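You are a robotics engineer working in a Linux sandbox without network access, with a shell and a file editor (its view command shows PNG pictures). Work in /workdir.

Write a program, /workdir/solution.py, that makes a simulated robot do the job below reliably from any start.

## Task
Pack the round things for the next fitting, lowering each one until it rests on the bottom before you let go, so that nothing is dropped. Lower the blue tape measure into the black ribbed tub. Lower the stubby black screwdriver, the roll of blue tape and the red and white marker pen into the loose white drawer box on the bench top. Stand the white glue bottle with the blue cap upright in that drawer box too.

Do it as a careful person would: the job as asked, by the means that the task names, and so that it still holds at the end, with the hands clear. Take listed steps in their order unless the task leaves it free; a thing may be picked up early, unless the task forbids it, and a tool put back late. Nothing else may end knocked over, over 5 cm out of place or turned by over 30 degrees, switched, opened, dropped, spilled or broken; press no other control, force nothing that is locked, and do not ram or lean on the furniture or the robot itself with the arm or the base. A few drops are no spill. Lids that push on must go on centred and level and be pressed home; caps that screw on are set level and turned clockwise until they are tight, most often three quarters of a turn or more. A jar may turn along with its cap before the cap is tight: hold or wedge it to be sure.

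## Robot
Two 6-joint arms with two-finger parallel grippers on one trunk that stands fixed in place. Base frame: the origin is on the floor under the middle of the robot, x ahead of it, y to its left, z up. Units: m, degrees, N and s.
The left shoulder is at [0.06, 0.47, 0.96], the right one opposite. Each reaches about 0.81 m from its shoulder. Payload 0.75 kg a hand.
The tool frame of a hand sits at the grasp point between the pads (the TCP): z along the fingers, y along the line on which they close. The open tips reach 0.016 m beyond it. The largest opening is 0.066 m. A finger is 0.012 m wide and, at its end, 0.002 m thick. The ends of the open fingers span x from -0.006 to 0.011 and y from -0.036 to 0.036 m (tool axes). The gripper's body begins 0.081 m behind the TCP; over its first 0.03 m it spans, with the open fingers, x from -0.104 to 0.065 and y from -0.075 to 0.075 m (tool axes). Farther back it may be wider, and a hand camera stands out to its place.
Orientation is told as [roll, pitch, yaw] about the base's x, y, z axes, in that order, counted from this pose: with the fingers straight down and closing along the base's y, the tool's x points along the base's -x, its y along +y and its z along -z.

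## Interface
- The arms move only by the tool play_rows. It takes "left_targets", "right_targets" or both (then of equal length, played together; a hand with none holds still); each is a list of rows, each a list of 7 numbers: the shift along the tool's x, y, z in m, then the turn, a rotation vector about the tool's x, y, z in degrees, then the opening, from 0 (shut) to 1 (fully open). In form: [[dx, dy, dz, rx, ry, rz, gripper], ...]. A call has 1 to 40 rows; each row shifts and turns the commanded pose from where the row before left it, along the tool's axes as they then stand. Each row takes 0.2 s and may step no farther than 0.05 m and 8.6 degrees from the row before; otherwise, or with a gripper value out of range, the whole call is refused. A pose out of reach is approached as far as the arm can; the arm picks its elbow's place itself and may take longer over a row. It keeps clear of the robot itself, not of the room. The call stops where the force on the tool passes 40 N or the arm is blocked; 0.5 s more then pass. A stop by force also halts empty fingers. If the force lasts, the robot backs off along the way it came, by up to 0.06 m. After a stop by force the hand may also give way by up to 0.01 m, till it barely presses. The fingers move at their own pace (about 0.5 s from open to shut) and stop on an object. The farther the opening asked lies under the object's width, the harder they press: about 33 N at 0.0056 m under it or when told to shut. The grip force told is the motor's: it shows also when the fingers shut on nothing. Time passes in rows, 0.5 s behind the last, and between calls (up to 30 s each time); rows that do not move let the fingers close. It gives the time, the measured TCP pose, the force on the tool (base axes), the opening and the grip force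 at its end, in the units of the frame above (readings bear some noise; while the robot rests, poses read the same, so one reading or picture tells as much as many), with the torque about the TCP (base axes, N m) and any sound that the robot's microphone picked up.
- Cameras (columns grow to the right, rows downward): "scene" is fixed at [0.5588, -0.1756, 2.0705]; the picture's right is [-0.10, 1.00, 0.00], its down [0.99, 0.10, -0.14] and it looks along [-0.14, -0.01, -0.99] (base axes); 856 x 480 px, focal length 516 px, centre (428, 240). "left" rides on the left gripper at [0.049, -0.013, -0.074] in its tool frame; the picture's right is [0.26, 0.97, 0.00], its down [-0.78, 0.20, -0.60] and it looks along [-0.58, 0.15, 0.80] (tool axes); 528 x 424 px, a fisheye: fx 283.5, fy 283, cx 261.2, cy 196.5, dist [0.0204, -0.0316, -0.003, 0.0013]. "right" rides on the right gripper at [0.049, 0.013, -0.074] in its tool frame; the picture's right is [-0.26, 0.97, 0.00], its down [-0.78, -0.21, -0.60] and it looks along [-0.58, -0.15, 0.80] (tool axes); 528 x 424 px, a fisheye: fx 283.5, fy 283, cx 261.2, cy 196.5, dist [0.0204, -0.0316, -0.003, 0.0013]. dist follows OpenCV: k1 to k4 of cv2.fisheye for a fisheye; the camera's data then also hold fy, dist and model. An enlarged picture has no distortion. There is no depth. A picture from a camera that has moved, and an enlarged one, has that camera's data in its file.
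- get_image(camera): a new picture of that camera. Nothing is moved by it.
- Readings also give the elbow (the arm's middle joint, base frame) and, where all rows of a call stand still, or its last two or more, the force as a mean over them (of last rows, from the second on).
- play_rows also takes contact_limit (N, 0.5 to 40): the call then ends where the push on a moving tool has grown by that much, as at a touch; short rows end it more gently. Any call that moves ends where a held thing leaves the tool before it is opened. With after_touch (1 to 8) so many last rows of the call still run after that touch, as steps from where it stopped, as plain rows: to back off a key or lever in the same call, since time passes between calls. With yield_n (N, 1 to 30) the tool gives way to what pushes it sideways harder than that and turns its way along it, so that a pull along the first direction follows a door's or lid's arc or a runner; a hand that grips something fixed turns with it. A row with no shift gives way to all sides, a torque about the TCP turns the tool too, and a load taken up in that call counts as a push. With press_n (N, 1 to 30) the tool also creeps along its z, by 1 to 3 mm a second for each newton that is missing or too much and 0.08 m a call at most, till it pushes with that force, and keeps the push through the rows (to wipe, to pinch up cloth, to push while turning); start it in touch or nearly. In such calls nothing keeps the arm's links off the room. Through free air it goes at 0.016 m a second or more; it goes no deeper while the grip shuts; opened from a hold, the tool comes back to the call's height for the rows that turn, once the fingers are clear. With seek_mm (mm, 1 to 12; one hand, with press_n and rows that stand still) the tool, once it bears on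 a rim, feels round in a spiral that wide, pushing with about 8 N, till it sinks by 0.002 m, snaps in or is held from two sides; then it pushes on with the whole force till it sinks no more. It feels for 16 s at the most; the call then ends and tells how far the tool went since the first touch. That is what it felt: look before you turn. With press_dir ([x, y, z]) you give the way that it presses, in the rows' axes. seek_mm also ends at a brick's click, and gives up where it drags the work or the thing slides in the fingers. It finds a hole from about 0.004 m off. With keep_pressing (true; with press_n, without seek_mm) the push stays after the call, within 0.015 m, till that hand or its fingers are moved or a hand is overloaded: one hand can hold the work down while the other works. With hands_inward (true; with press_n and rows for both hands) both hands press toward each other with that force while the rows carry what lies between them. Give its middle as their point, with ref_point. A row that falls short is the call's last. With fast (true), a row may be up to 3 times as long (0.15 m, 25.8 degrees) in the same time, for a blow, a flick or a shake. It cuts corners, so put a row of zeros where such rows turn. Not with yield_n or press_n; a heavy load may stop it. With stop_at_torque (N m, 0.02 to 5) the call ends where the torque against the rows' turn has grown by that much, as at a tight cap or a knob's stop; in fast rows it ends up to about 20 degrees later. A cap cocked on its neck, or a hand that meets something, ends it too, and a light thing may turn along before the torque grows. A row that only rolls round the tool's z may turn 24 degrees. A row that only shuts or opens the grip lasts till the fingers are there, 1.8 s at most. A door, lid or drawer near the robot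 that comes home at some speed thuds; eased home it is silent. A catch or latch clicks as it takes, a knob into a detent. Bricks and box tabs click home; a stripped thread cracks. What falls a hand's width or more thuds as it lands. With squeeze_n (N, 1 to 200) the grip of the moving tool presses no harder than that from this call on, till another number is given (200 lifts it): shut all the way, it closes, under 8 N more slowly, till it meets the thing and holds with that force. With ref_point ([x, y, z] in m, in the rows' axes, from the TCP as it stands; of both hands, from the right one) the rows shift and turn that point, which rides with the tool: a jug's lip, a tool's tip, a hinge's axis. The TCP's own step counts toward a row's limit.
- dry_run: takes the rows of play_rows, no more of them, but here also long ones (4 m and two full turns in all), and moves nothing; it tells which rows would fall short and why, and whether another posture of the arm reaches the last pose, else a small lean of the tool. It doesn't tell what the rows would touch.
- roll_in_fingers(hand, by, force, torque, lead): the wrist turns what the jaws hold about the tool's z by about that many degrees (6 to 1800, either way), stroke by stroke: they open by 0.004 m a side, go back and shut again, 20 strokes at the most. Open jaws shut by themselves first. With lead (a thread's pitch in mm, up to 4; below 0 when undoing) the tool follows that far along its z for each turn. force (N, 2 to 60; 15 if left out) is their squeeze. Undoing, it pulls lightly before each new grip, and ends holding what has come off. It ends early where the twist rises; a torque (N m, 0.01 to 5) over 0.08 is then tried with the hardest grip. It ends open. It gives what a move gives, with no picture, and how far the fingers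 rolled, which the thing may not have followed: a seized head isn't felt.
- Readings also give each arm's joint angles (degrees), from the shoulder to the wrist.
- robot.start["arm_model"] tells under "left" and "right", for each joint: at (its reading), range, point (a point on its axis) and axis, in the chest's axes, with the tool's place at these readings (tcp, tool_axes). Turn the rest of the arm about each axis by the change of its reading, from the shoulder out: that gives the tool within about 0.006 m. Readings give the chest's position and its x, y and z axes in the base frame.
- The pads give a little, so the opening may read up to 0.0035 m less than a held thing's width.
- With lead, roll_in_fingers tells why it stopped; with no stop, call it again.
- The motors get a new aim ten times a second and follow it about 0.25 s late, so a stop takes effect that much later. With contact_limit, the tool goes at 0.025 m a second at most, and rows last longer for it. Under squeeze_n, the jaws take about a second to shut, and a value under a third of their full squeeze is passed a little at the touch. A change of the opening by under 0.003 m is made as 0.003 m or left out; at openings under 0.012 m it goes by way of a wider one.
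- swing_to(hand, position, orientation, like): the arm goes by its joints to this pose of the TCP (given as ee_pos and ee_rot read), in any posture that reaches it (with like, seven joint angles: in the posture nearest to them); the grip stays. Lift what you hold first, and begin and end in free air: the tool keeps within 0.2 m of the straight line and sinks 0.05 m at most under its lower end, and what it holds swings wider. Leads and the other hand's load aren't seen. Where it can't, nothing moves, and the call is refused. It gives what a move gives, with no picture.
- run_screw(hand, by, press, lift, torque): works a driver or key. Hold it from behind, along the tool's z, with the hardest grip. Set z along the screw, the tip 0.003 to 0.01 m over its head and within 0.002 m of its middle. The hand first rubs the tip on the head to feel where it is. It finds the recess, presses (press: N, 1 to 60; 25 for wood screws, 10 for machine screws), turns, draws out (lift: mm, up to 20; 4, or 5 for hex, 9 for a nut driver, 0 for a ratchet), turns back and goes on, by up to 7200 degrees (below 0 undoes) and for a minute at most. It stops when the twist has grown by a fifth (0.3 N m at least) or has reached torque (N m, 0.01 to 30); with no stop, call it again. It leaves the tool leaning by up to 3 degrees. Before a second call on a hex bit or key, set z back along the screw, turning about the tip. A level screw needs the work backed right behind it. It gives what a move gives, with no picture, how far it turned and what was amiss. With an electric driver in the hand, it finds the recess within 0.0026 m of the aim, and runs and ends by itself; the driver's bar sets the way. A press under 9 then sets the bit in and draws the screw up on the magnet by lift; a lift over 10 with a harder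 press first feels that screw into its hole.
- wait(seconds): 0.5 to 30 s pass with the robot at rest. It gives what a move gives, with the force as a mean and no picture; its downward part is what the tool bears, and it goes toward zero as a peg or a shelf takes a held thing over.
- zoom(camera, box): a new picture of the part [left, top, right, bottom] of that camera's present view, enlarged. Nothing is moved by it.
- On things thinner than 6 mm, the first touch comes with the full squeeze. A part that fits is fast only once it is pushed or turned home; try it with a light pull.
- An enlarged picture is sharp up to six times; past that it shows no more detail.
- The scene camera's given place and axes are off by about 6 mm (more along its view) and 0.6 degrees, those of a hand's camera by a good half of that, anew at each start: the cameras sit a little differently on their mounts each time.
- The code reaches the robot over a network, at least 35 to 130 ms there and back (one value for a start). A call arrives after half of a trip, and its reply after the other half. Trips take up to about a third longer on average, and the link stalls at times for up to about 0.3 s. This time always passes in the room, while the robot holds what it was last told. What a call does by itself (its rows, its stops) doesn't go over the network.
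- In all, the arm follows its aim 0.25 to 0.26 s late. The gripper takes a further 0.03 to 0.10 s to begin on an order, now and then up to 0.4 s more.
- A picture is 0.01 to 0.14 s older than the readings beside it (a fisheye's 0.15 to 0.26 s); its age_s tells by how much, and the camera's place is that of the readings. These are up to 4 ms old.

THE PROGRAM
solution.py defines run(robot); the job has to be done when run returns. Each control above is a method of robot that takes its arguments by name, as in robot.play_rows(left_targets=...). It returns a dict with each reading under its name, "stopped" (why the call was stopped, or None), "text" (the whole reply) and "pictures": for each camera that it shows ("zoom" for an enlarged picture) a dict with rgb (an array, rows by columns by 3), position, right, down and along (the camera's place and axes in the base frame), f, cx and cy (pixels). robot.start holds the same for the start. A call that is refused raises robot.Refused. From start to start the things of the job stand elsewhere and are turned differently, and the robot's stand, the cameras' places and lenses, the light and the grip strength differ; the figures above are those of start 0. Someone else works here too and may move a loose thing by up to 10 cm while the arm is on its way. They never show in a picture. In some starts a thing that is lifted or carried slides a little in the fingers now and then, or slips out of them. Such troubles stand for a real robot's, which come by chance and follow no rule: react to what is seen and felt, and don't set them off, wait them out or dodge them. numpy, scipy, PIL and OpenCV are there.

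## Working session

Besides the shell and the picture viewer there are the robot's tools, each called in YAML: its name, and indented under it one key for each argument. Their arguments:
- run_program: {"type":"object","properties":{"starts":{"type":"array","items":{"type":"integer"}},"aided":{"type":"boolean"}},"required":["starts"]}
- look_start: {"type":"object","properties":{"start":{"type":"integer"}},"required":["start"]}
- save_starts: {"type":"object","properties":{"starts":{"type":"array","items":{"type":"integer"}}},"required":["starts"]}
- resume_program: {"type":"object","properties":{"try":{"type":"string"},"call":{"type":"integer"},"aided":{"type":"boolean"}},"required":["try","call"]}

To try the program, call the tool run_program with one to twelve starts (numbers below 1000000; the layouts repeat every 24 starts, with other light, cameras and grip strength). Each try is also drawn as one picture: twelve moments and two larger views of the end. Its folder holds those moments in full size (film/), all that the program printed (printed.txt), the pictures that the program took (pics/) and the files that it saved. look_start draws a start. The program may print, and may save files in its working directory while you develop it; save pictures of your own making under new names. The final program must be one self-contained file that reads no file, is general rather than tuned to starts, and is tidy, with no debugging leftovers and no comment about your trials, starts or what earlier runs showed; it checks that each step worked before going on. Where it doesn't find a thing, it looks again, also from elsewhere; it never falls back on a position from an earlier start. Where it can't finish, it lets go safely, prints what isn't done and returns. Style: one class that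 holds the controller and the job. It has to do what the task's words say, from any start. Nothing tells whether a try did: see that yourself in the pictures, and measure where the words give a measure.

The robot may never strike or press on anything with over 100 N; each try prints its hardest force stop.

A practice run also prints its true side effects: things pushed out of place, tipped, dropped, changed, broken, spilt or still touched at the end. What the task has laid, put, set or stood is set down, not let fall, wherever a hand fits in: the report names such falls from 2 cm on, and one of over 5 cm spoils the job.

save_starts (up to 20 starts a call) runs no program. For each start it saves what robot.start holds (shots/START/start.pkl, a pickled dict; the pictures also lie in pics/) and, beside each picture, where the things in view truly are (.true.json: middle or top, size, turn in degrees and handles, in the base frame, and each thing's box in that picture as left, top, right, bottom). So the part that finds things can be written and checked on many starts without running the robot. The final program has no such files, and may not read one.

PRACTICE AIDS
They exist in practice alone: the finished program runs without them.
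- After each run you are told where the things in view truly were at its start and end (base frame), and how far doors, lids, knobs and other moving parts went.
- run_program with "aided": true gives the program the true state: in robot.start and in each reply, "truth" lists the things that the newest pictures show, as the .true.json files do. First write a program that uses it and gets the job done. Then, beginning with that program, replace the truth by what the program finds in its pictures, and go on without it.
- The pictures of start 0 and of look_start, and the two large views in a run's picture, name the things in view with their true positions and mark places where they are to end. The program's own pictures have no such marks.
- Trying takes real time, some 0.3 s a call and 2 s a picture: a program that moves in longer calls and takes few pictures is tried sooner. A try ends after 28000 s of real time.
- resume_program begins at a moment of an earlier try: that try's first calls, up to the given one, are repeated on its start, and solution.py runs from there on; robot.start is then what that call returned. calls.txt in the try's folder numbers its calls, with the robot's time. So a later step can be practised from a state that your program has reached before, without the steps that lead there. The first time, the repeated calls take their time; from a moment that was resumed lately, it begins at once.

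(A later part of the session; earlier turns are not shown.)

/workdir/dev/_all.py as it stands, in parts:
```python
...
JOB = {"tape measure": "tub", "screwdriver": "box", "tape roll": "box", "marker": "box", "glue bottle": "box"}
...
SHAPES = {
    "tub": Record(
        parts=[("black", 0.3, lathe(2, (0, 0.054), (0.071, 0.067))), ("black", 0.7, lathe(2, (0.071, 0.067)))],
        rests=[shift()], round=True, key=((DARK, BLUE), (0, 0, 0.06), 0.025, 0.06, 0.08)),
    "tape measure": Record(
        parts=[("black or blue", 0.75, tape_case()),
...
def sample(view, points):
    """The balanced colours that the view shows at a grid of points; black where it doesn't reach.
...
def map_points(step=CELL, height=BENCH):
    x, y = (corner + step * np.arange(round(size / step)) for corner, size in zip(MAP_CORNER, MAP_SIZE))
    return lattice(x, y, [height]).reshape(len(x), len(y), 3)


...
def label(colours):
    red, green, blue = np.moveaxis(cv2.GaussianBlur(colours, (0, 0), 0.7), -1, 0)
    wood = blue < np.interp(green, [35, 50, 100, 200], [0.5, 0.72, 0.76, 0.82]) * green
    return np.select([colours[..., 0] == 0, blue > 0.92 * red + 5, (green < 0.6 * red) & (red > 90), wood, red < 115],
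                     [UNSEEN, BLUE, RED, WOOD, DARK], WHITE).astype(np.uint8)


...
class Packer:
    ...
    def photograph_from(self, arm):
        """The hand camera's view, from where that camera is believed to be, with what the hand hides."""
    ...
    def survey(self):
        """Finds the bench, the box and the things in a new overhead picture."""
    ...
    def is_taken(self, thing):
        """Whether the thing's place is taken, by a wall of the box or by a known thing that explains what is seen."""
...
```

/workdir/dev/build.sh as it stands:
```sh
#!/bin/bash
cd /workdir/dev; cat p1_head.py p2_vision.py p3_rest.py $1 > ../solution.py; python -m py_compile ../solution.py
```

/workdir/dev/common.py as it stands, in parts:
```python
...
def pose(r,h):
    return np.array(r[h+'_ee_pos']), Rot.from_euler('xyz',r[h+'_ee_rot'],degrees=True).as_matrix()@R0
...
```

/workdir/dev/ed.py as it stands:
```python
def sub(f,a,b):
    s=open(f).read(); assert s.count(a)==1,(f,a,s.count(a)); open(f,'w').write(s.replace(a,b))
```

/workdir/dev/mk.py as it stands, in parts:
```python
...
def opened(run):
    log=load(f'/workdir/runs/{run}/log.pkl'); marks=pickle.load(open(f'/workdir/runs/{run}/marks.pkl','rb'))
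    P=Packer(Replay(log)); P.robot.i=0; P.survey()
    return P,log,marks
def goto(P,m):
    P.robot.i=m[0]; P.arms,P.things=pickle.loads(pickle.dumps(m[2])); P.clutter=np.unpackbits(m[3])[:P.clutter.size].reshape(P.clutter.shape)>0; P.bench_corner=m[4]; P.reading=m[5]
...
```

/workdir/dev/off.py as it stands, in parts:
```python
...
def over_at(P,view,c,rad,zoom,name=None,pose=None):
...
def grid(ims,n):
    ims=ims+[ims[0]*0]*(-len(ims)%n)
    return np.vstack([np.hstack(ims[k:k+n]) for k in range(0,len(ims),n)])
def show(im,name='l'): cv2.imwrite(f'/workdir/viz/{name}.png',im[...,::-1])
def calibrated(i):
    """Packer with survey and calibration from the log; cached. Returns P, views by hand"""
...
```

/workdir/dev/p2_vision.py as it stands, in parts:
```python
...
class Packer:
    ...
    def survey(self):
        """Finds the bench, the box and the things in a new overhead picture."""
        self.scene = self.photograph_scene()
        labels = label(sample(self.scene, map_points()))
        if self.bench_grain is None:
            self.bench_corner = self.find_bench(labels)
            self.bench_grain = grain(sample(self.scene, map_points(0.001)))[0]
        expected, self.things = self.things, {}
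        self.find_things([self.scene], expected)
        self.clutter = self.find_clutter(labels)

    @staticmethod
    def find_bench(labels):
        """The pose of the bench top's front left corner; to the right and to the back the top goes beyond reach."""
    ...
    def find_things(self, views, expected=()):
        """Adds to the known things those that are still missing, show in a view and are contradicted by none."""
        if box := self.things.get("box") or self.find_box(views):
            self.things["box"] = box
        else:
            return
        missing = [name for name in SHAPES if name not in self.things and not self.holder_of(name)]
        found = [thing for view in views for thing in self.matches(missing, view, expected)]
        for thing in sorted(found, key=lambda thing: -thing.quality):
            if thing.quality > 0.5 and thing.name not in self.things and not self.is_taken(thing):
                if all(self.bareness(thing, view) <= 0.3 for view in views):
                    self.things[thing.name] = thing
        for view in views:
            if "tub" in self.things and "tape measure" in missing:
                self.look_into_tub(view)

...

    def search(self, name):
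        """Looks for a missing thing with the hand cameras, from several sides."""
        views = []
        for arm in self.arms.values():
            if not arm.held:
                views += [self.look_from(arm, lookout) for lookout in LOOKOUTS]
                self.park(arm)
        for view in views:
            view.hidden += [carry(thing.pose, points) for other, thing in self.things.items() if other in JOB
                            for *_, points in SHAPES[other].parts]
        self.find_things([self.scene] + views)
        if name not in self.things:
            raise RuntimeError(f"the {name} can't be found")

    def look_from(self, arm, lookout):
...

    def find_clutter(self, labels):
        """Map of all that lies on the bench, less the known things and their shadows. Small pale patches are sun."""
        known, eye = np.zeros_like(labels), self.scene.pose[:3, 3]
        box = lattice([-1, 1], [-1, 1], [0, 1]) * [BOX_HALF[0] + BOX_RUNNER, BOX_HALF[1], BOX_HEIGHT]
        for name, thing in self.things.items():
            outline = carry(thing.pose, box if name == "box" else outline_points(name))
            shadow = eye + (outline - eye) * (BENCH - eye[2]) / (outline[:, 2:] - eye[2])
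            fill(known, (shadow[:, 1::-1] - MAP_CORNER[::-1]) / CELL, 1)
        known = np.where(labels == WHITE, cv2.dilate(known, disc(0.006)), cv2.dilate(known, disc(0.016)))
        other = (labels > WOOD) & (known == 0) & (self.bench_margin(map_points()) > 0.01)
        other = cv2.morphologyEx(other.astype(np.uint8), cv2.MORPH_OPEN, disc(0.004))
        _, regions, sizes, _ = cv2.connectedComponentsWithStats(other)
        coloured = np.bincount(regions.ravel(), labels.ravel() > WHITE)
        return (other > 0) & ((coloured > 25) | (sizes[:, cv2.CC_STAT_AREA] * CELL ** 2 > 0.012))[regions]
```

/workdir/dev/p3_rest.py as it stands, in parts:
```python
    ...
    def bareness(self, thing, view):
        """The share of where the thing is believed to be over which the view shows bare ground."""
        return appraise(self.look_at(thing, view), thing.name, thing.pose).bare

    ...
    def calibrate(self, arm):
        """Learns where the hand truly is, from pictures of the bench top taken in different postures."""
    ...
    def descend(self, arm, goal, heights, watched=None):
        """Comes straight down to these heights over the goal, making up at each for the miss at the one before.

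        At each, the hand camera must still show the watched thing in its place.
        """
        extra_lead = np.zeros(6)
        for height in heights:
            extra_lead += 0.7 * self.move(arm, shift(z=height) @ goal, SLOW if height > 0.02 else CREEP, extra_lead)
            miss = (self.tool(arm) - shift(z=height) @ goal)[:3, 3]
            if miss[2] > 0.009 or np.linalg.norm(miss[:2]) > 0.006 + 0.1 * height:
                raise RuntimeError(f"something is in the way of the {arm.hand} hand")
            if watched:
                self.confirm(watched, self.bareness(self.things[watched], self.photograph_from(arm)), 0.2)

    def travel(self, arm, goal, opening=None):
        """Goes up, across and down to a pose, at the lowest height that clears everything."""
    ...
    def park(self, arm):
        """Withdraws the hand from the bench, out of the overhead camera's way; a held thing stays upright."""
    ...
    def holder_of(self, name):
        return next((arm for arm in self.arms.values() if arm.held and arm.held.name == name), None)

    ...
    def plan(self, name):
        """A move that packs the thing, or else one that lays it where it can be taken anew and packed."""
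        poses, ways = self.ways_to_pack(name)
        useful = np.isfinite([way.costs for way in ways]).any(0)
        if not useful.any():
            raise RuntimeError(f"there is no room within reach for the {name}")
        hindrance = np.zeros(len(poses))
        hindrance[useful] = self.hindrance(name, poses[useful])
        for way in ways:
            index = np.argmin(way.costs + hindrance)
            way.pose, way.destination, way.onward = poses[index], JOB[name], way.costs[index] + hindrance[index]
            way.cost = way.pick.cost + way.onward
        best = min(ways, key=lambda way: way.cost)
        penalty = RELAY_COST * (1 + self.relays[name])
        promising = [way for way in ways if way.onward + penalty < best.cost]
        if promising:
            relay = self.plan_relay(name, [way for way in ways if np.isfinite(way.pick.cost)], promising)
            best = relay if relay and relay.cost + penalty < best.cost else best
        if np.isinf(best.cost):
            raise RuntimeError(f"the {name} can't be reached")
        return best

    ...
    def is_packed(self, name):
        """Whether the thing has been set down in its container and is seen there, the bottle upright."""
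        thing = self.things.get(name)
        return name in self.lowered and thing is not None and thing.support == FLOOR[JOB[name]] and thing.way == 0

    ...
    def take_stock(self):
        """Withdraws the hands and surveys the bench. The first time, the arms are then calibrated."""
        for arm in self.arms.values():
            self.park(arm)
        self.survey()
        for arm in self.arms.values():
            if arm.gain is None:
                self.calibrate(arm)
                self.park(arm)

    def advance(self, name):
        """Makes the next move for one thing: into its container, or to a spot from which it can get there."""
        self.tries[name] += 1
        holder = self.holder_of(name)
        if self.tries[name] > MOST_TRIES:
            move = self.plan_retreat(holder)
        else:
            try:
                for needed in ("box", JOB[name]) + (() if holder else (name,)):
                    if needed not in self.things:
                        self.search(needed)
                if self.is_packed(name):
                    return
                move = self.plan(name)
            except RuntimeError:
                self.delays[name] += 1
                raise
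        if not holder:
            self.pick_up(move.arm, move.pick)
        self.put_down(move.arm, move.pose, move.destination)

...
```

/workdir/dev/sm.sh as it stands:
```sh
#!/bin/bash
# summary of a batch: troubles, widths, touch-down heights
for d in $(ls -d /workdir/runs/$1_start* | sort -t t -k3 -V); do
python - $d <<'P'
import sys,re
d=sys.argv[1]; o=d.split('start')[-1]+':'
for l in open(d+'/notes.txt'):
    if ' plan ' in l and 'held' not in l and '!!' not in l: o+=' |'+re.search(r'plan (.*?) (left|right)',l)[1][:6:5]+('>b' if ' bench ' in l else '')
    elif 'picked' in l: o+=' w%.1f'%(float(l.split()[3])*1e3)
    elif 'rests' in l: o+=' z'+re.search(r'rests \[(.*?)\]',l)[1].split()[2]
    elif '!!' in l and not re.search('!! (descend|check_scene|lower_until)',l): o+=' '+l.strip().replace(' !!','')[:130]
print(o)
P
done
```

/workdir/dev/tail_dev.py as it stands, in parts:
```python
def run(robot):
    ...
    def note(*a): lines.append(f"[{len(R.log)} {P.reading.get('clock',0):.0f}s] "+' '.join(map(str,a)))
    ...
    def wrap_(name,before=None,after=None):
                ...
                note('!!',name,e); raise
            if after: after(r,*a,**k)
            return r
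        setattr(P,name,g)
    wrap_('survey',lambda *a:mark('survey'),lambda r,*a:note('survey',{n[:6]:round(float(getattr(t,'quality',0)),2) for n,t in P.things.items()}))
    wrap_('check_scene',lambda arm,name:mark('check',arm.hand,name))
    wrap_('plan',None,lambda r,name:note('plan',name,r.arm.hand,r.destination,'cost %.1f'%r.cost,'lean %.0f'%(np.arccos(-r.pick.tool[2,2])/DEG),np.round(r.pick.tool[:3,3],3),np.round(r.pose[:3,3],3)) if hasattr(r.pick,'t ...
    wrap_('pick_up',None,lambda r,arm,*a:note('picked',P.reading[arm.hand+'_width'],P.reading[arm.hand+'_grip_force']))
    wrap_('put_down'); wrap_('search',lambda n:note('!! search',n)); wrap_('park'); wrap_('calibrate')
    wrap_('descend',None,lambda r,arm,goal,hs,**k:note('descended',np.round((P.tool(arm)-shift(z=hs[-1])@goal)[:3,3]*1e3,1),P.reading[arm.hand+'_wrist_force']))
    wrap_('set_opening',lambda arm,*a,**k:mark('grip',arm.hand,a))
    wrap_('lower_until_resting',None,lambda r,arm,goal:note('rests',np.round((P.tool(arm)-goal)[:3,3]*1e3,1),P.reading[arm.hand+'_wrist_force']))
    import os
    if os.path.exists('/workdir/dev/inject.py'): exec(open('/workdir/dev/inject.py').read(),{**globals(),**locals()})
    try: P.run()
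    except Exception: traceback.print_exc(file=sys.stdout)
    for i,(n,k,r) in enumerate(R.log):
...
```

```bash
cd /workdir/dev; ./sm.sh 038; grep -h '!!' ../runs/038*/notes.txt | cut -c1-150; grep plan ../runs/038_start50008/notes.txt; cat > q15.py <<'E'
from mk import *
from multiprocessing import Pool
cv2.setNumThreads(1)
def one(d):
    run=d.split('/')[-1]; P,log,marks=opened(run); out=[]
    for k,m in enumerate(marks):
        if m[1]!='check' or m[6][1] not in JOB: continue
        goto(P,m); hand,name=m[6]; P.arms=marks[k+1][2][0]; arm=P.arms[hand]; arm.held=None; b=[]
        for i in range(m[0],marks[k+1][0]):
            if log[i][0]=='play_rows': P.reading=log[i][2]
            if log[i][0]=='get_image' and log[i][1]['camera']==hand:
                P.robot.i=i; b.append(round(float(P.bareness(P.things[name],P.photograph_from(arm))),2))
        out.append((max(b),run[9:],name,b))
    return out
R=sum(Pool(2).map(one,sorted(glob.glob(f'/workdir/runs/{sys.argv[1]}_start*'))),[])
print(len(R)); [print(r) for r in sorted(R)[-8:]]
E
python q15.py 038
```

```text
253: |tm w31.5 z-1.6 |sd w34.6 z-1.4 |tr w18.1 z0.8 |mr w15.6 z-2.4 |gb w27.4 z-0.8
50001: |tm w31.7 z-1.2 |sd>b w34.9 z-0.3 |sd w33.6 z-1.2 |tr w16.6 z-1. |mr w15.4 z-1.1 |gb w27.8 z-0.6
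50002: |tm w31.6 z0.8 |sd w35.0 z0.8 |tr w17.0 z-0.8 |mr w15.6 z-0.8 |gb w27.5 z-0.6
50003: |tm w31.5 z-0.5 |sd w34.3 z-0.2 |tr w18.0 z1.8 |mr [152 252s] pick_up the marker is no longer where it was |mr w19.0 z-0.9 |gb w27.8 z0.8
50004: |tm w31.6 z-0.9 |sd>b w33.3 z-0.3 |sd w33.9 z-2. |tr w16.2 z-1.4 |mr w15.5 z-1.5 |gb w27.9 z-0.
50005: |tm w31.5 z-1.2 |sd w34.9 z-0. |tr [118 201s] pick_up the tape roll is no longer where it was |tr w17.2 z0.6 |mr w15.5 z-2.6 |gb w27.7 z-1.8
50006: |tm w31.7 z-1. |sd>b [73 142s] pick_up the screwdriver is no longer where it was |sd>b w34.3 z-0.5 |sd w34.3 z-2.1 |tr w17.8 z-1.4 |mr w15.6 z-0.8 |gb w27.6 z0.5
50007: |tm w31.6 z-2.8 |sd w34.7 z1. |tr w17.4 z1.4 |mr w15.5 z0.8 |gb w27.6 z-0.
50008: |tm w31.6 z-1.1 |sd w33.1 z2.9 |tr w16.4 z-0.9 |mr w15.6 z-0.5 |gb w27.7 z-0. [224 343s] search glue bottle [250 392s] search glue bottle [276 454s] search glue bottle
50009: |tm w31.7 z-1.2 |sd w33.5 z-1.3 |tr w17.3 z-1.7 |mr w15.5 z-0.7 |gb w27.6 z-1.8
50010: |tm w31.6 z0.3 |sd>b w34.2 z0.4 |sd w33.4 z1.3 |tr w18.2 z-1.2 |mr w15.5 z0.6 |gb w27.6 z0.1
50011: |tm w31.7 z-1.7 |sd w34.6 z0.3 |tr w18.2 z-0.4 |mr w15.4 z-0.5 |gb w27.8 z-1.6
[152 252s] !! descend the marker is no longer where it was
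[152 252s] !! pick_up the marker is no longer where it was
[118 201s] !! descend the tape roll is no longer where it was
[118 201s] !! pick_up the tape roll is no longer where it was
[73 142s] !! check_scene the screwdriver is no longer where it was
[73 142s] !! pick_up the screwdriver is no longer where it was
[224 343s] !! search glue bottle
[250 392s] !! search glue bottle
[276 454s] !! search glue bottle
[31 65s] plan tape measure right tub cost 1.6 lean 14 [ 0.395 -0.288  0.869] [ 0.32  -0.152  0.824]
[70 112s] plan screwdriver right box cost 5.7 lean 30 [ 0.299 -0.389  0.845] [ 0.608 -0.105  0.844]
[107 170s] plan tape roll left box cost 3.6 lean 34 [0.366 0.294 0.844] [0.566 0.037 0.828]
[147 231s] plan marker left box cost 1.1 lean 28 [ 0.309 -0.     0.84 ] [0.574 0.145 0.837]
[185 286s] plan glue bottle left box cost 0.4 lean 30 [0.385 0.457 0.966] [0.536 0.204 0.828]multiprocessing.pool.RemoteTraceback: 
"""
Traceback (most recent call last):
  File "/workdir/dev/q15.py", line 13, in one
    out.append((max(b),run[9:],name,b))
                ~~~^^^
ValueError: max() iterable argument is empty
"""

The above exception was the direct cause of the following exception:

Traceback (most recent call last):
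  File "/workdir/dev/q15.py", line 15, in <module>
    R=sum(Pool(2).map(one,sorted(glob.glob(f'/workdir/runs/{sys.argv[1]}_start*'))),[])
          ~~~~~~~~~~~^^^^^^^^^^^^^^^^^^^^^^^^^^^^^^^^^^^^^^^^^^^^^^^^^^^^^^^^^^^^^^
ValueError: max() iterable argument is empty
```

```bash
cd /workdir/dev; tail -12 ../runs/038_start50008/notes.txt | cut -c1-200; cat > q16.py <<'E'
from mk import *
P,log,marks=opened('038_start50008')
sv=[m for m in marks if m[1]=='survey']; ims=[]
for m in sv[-4:]:
    goto(P,m); exp=P.things.get('glue bottle'); P.tries['glue bottle']=1; P.survey()
    print(m[0],'expected',exp and exp.pose[:2,3],'found' if 'glue bottle' in P.things else 'MISSING',[(t.way,t.pose[:2,3],round(float(t.quality),2),round(float(t.seen),2),P.is_taken(t),round(float(P.bareness(t,P.scene)),2)) for t in sorted(P.candidates,key=lambda t:-t.quality) if t.name=='glue bottle'][:3])
    best=max((t for t in P.candidates if t.name=='glue bottle'),key=lambda t:t.quality)
    ims+=over_at(P,P.scene,exp.pose[:3,3]+[0,0,.08],0.1,2,'glue bottle',best.pose)
show(grid(ims[:4],4),'q16')
E
python q16.py; sed -i 's/out.append((max(b),/out.append((max(b,default=0),/' q15.py; python q15.py 038
```

```text
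[185 286s] plan glue bottle left box cost 0.4 lean 30 [0.385 0.457 0.966] [0.536 0.204 0.828]
[196 305s] descended [-0.1  0.7 -0.6] [1.2, -2.5, 6.6]
[198 309s] picked 0.0277 17.6
[206 320s] descended [ 0.   0.5 -0.9] [19.8, -16.2, -0.5]
[216 333s] rests [ 0.9 -1.8 -0. ] [6.1, -6.3, 2.2]
[224 343s] survey {'box': 0.0, 'screwd': 0.94, 'marker': 0.93, 'tape r': 0.92, 'tub': 0.8, 'tape m': 0.0}
[224 343s] !! search glue bottle
[250 392s] survey {'box': 0.0, 'screwd': 0.94, 'marker': 0.93, 'tape r': 0.92, 'tub': 0.8, 'tape m': 0.0}
[250 392s] !! search glue bottle
[276 454s] survey {'box': 0.0, 'screwd': 0.94, 'marker': 0.93, 'tape r': 0.92, 'tub': 0.8, 'tape m': 0.0}
[276 454s] !! search glue bottle
[302 516s] survey {'box': 0.0, 'screwd': 0.94, 'marker': 0.93, 'tape r': 0.92, 'tub': 0.8, 'glue b': 0.5, 'tape m': 0.0}
220 expected [0.536 0.204] MISSING [(0, array([0.538, 0.2  ]), 0.5, 1.0, False, 0.0), (0, array([0.537, 0.2  ]), 0.5, 1.0, False, 0.0), (1, array([0.703, 0.122]), 0.35, 1.0, False, 0.02)]
246 expected [0.54  0.202] MISSING [(0, array([0.538, 0.2  ]), 0.5, 1.0, False, 0.0), (0, array([0.537, 0.2  ]), 0.49, 1.0, False, 0.0), (1, array([0.705, 0.124]), 0.35, 1.0, False, 0.0)]
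272 expected [0.539 0.202] MISSING [(0, array([0.538, 0.2  ]), 0.5, 1.0, False, 0.0), (0, array([0.537, 0.2  ]), 0.49, 1.0, False, 0.0), (1, array([0.705, 0.124]), 0.35, 1.0, False, 0.0)]
298 expected [0.538 0.201] found [(0, array([0.537, 0.201]), 0.5, 1.0, True, 0.0), (0, array([0.538, 0.2  ]), 0.5, 1.0, True, 0.0), (1, array([0.433, 0.123]), 0.35, 0.94, True, 0.01)]
67
(0.05, '50003', 'screwdriver', [0.05, 0.05, 0.03, 0.03, 0.03])
(0.05, '50010', 'screwdriver', [0.03, 0.04, 0.04, 0.05, 0.04])
(0.06, '50007', 'glue bottle', [0.05, 0.05, 0.06, 0.05, 0.04])
(0.06, '50007', 'screwdriver', [0.04, 0.06, 0.06, 0.05, 0.04])
(0.06, '50009', 'marker', [0.01, 0.02, 0.04, 0.05, 0.06])
(0.07, '50010', 'screwdriver', [0.03, 0.07, 0.05, 0.05, 0.02])
(0.26, '50005', 'tape roll', [0.0, 0.16, 0.19, 0.26])
(0.76, '50003', 'marker', [0.0, 0.76])
```

View /workdir/viz/q16.png

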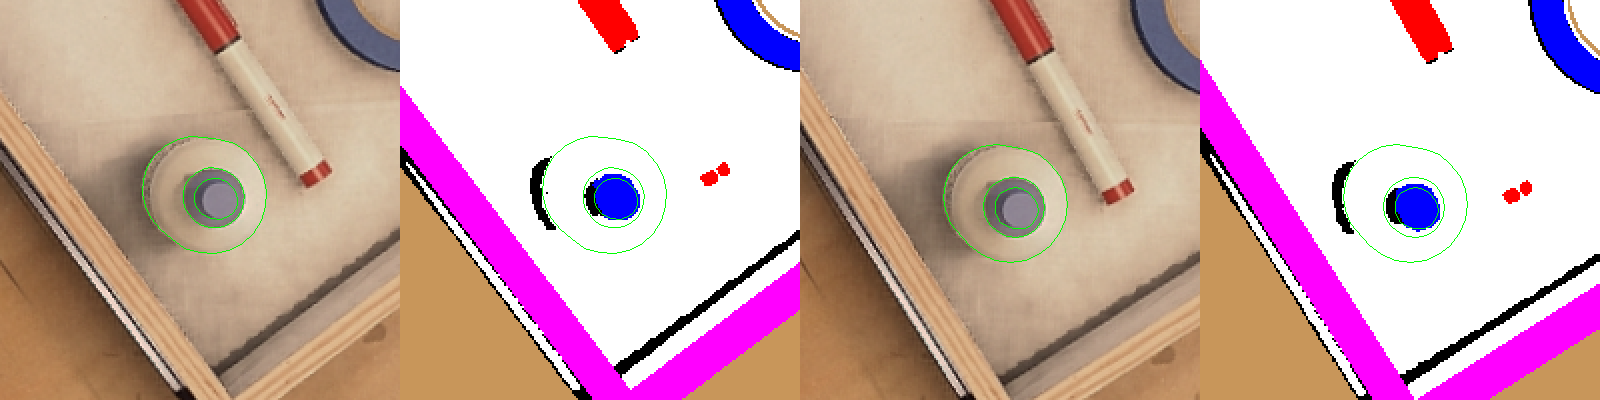

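```bash
cd /workdir/dev; cp p1_head.py p1.bak7; cp p2_vision.py p2.bak7; cp p3_rest.py p3.bak7; (for r in 035 036 037; do python q15.py $r; done) 2>&1 | cut -c1-100
```

```text
64
(0.06, '3008', 'glue bottle', [0.06, 0.04])
(0.06, '3014', 'screwdriver', [0.06, 0.02])
(0.06, '3018', 'screwdriver', [0.06, 0.03])
(0.07, '3007', 'screwdriver', [0.06, 0.07])
(0.07, '3018', 'glue bottle', [0.07, 0.01])
(0.08, '3008', 'screwdriver', [0.08, 0.07])
(0.09, '3015', 'glue bottle', [0.09, 0.08])
(0.35, '3012', 'screwdriver', [0.01, 0.35])
66
(0.05, '41001', 'screwdriver', [0.04, 0.05])
(0.05, '41003', 'screwdriver', [0.05, 0.03])
(0.06, '41006', 'screwdriver', [0.06, 0.06])
(0.07, '41006', 'screwdriver', [0.07, 0.05])
(0.08, '41001', 'screwdriver', [0.07, 0.08])
(0.56, '41004', 'screwdriver', [0.01, 0.56])
(0.69, '41000', 'screwdriver', [0.07, 0.69])
(0.8, '41006', 'marker', [0.02, 0.8])
66
(0.05, '313', 'marker', [0.01, 0.05])
(0.06, '162', 'glue bottle', [0.06, 0.04])
(0.06, '318', 'glue bottle', [0.06, 0.01])
(0.07, '111', 'glue bottle', [0.07, 0.07])
(0.07, '223', 'screwdriver', [0.07, 0.05])
(0.08, '162', 'marker', [0.03, 0.08])
(0.69, '247', 'screwdriver', [0.05, 0.69])
(0.8, '223', 'marker', [0.0, 0.8])
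```

```bash
cd /workdir/dev; cat > e12.py <<'E'
from ed import sub
f='p2_vision.py'
sub(f,'''        labels = label(sample(self.scene, map_points()))
        if self.bench_grain is None:
            self.bench_corner = self.find_bench(labels)
''','''        if self.bench_grain is None:
            self.bench_corner = self.find_bench(label(sample(self.scene, map_points())))
''')
sub(f,'''        self.find_things([self.scene], expected)
        self.clutter = self.find_clutter(labels)
''','''        self.find_things([self.scene], expected)
        self.clutter = self.find_clutter()
''')
sub(f,'''    def search(self, name):
        """Looks for a missing thing with the hand cameras, from several sides."""
''','''    def search(self):
        """Looks for the missing things with the hand cameras, from several sides."""
''')
sub(f,'''        self.find_things([self.scene] + views)
        if name not in self.things:
            raise RuntimeError(f"the {name} can't be found")
''','''        self.find_things([self.scene] + views)
        self.clutter = self.find_clutter()
''')
sub(f,'''    def find_clutter(self, labels):
        """Map of all that lies on the bench, less the known things and their shadows. Small pale patches are sun."""
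''','''    def find_clutter(self):
        """Map of all that lies on the bench, less the known things and their shadows. Small pale patches are sun."""
        labels = label(sample(self.scene, map_points()))
''')
f='p3_rest.py'
sub(f,'''self.photograph_from(arm)), 0.2)

    def travel''','''self.photograph_from(arm)), 0.15)

    def travel''')
sub(f,'''        """Withdraws the hands and surveys the bench. The first time, the arms are then calibrated."""
''','''        """Withdraws the hands and surveys the bench. The first time, the arms are then calibrated.

        Whatever the overhead camera doesn't show is looked for with the hand cameras.
        """
''')
sub(f,'''                self.calibrate(arm)
                self.park(arm)

''','''                self.calibrate(arm)
                self.park(arm)
        if self.missing():
            self.search()

    def missing(self):
        return [name for name in ("box", *SHAPES) if name not in self.things and not self.holder_of(name)]

''')
sub(f,'''                for needed in ("box", JOB[name]) + (() if holder else (name,)):
                    if needed not in self.things:
                        self.search(needed)
                if self.is_packed(name):
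                    return
                move = self.plan(name)
''','''                move = self.plan(name)
''')
sub(f,'''        """A move that packs the thing, or else one that lays it where it can be taken anew and packed."""
''','''        """A move that packs the thing, or else one that lays it where it can be taken anew and packed."""
        for needed in self.missing():
            if needed in ("box", JOB[name], name):
                raise RuntimeError(f"the {needed} can't be found")
''')
sub('p2_vision.py','''        missing = [name for name in SHAPES if name not in self.things and not self.holder_of(name)]
''','''        missing = self.missing()
''')
E
python e12.py; sed -n '/    def take_stock/,$p' p3_rest.py
```

```text
    def take_stock(self):
        """Withdraws the hands and surveys the bench. The first time, the arms are then calibrated.

        Whatever the overhead camera doesn't show is looked for with the hand cameras.
        """
        for arm in self.arms.values():
            self.park(arm)
        self.survey()
        for arm in self.arms.values():
            if arm.gain is None:
                self.calibrate(arm)
                self.park(arm)
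        if self.missing():
            self.search()

    def missing(self):
        return [name for name in ("box", *SHAPES) if name not in self.things and not self.holder_of(name)]

    def advance(self, name):
        """Makes the next move for one thing: into its container, or to a spot from which it can get there."""
        self.tries[name] += 1
        holder = self.holder_of(name)
        if self.tries[name] > MOST_TRIES:
            move = self.plan_retreat(holder)
        else:
            try:
                move = self.plan(name)
            except RuntimeError:
                self.delays[name] += 1
                raise
        if not holder:
            self.pick_up(move.arm, move.pick)
        self.put_down(move.arm, move.pose, move.destination)

    def run(self):
        """Packs the things in their order; after every move, and after every trouble, all is surveyed anew."""
        for _ in range(len(JOB) * (MOST_TRIES + 3)):
            try:
                self.take_stock()
                if not self.waiting():
                    break
                self.advance(self.waiting()[0])
            except (RuntimeError, self.robot.Refused) as trouble:
                print(f"Trouble: {trouble}")
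        for name, container in JOB.items():
            if not self.is_packed(name):
                print(f"Not done: the {name} has not been set down in the {container}.")


def run(robot):
    Packer(robot).run()
```

```bash
cd /workdir/dev; cat > e13.py <<'E'
from ed import sub
sub('p3_rest.py','''    def missing(self):
        return [name for name in ("box", *SHAPES) if name not in self.things and not self.holder_of(name)]

''','')
sub('p2_vision.py','''    def search(self):
''','''    def missing(self):
        """What is neither found nor held."""
        return [name for name in ("box", *SHAPES) if name not in self.things and not self.holder_of(name)]

    def search(self):
''')
sub('tail_dev.py',"wrap_('search',lambda n:note('!! search',n))","wrap_('search',lambda:note('!! search',P.missing()),lambda r:note('!! still missing',P.missing()))")
E
python e13.py; ./build.sh tail_dev.py; python -m pyflakes ../solution.py 2>&1 | head; cat inject.off | head -40
```

```text
python3.13: No module named pyflakes
import json
def layout():
    t=robot.start['truth']; t=t['things'] if isinstance(t,dict) else t
    c=[x for x in t if x['name']=='ribbed tub'][0]['centre']
    return min(range(24),key=lambda i:np.linalg.norm(np.subtract(c,[x for x in json.load(open(f'/workdir/shots/{i}/pics/000_scene.true.json'))['things'] if x['name']=='ribbed tub'][0]['centre'])))
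REST=['screwdriver','tape roll','marker','glue bottle']
plan={1:{n:'lift' for n in JOB},3:{n:'box' for n in REST},5:{n:'half' for n in REST},8:{n:'shift' for n in JOB},9:{'marker':'giveup','glue bottle':'half'},
      12:{n:'half' for n in REST},14:{n:'box' for n in REST},16:{n:'shift' for n in JOB},17:{n:'up' for n in JOB}}[layout()]
print('inject',plan)
put=P.put_down
def slip(arm):
    R.play_rows(**{f'{arm.hand}_targets':[[0]*6+[1]]*4+[[0]*7]*6})
def put_down(arm,pose,dest):
    how=plan.pop(arm.held.name,None); goal=shift(z=HOVER[dest])@pose@np.linalg.inv(arm.held.pose)
    if how: note('!! INJECT',how)
    if how=='lift': slip(arm)
    if how=='up': P.move(arm,shift(z=0.05)@P.tool(arm),MODERATE); slip(arm)
    if how=='box': P.travel(arm,goal); slip(arm)
    if how=='half':
        up=shift(z=goal[2,3]+0.015-P.tool(arm)[2,3])@P.tool(arm); P.move(arm,up,MODERATE); path=sweep(arm.true,up,shift(z=0.015)@goal); P.move(arm,path[len(path)//3],FAST); slip(arm)
    if how in('shift','giveup'):
        P.things[JOB[arm.held.name]].pose=shift(0,0.06 if dest=='tub' else 0.02)@P.things[JOB[arm.held.name]].pose
        if how=='giveup': P.tries[arm.held.name]=MOST_TRIES
    put(arm,pose,dest)
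P.put_down=put_down
```

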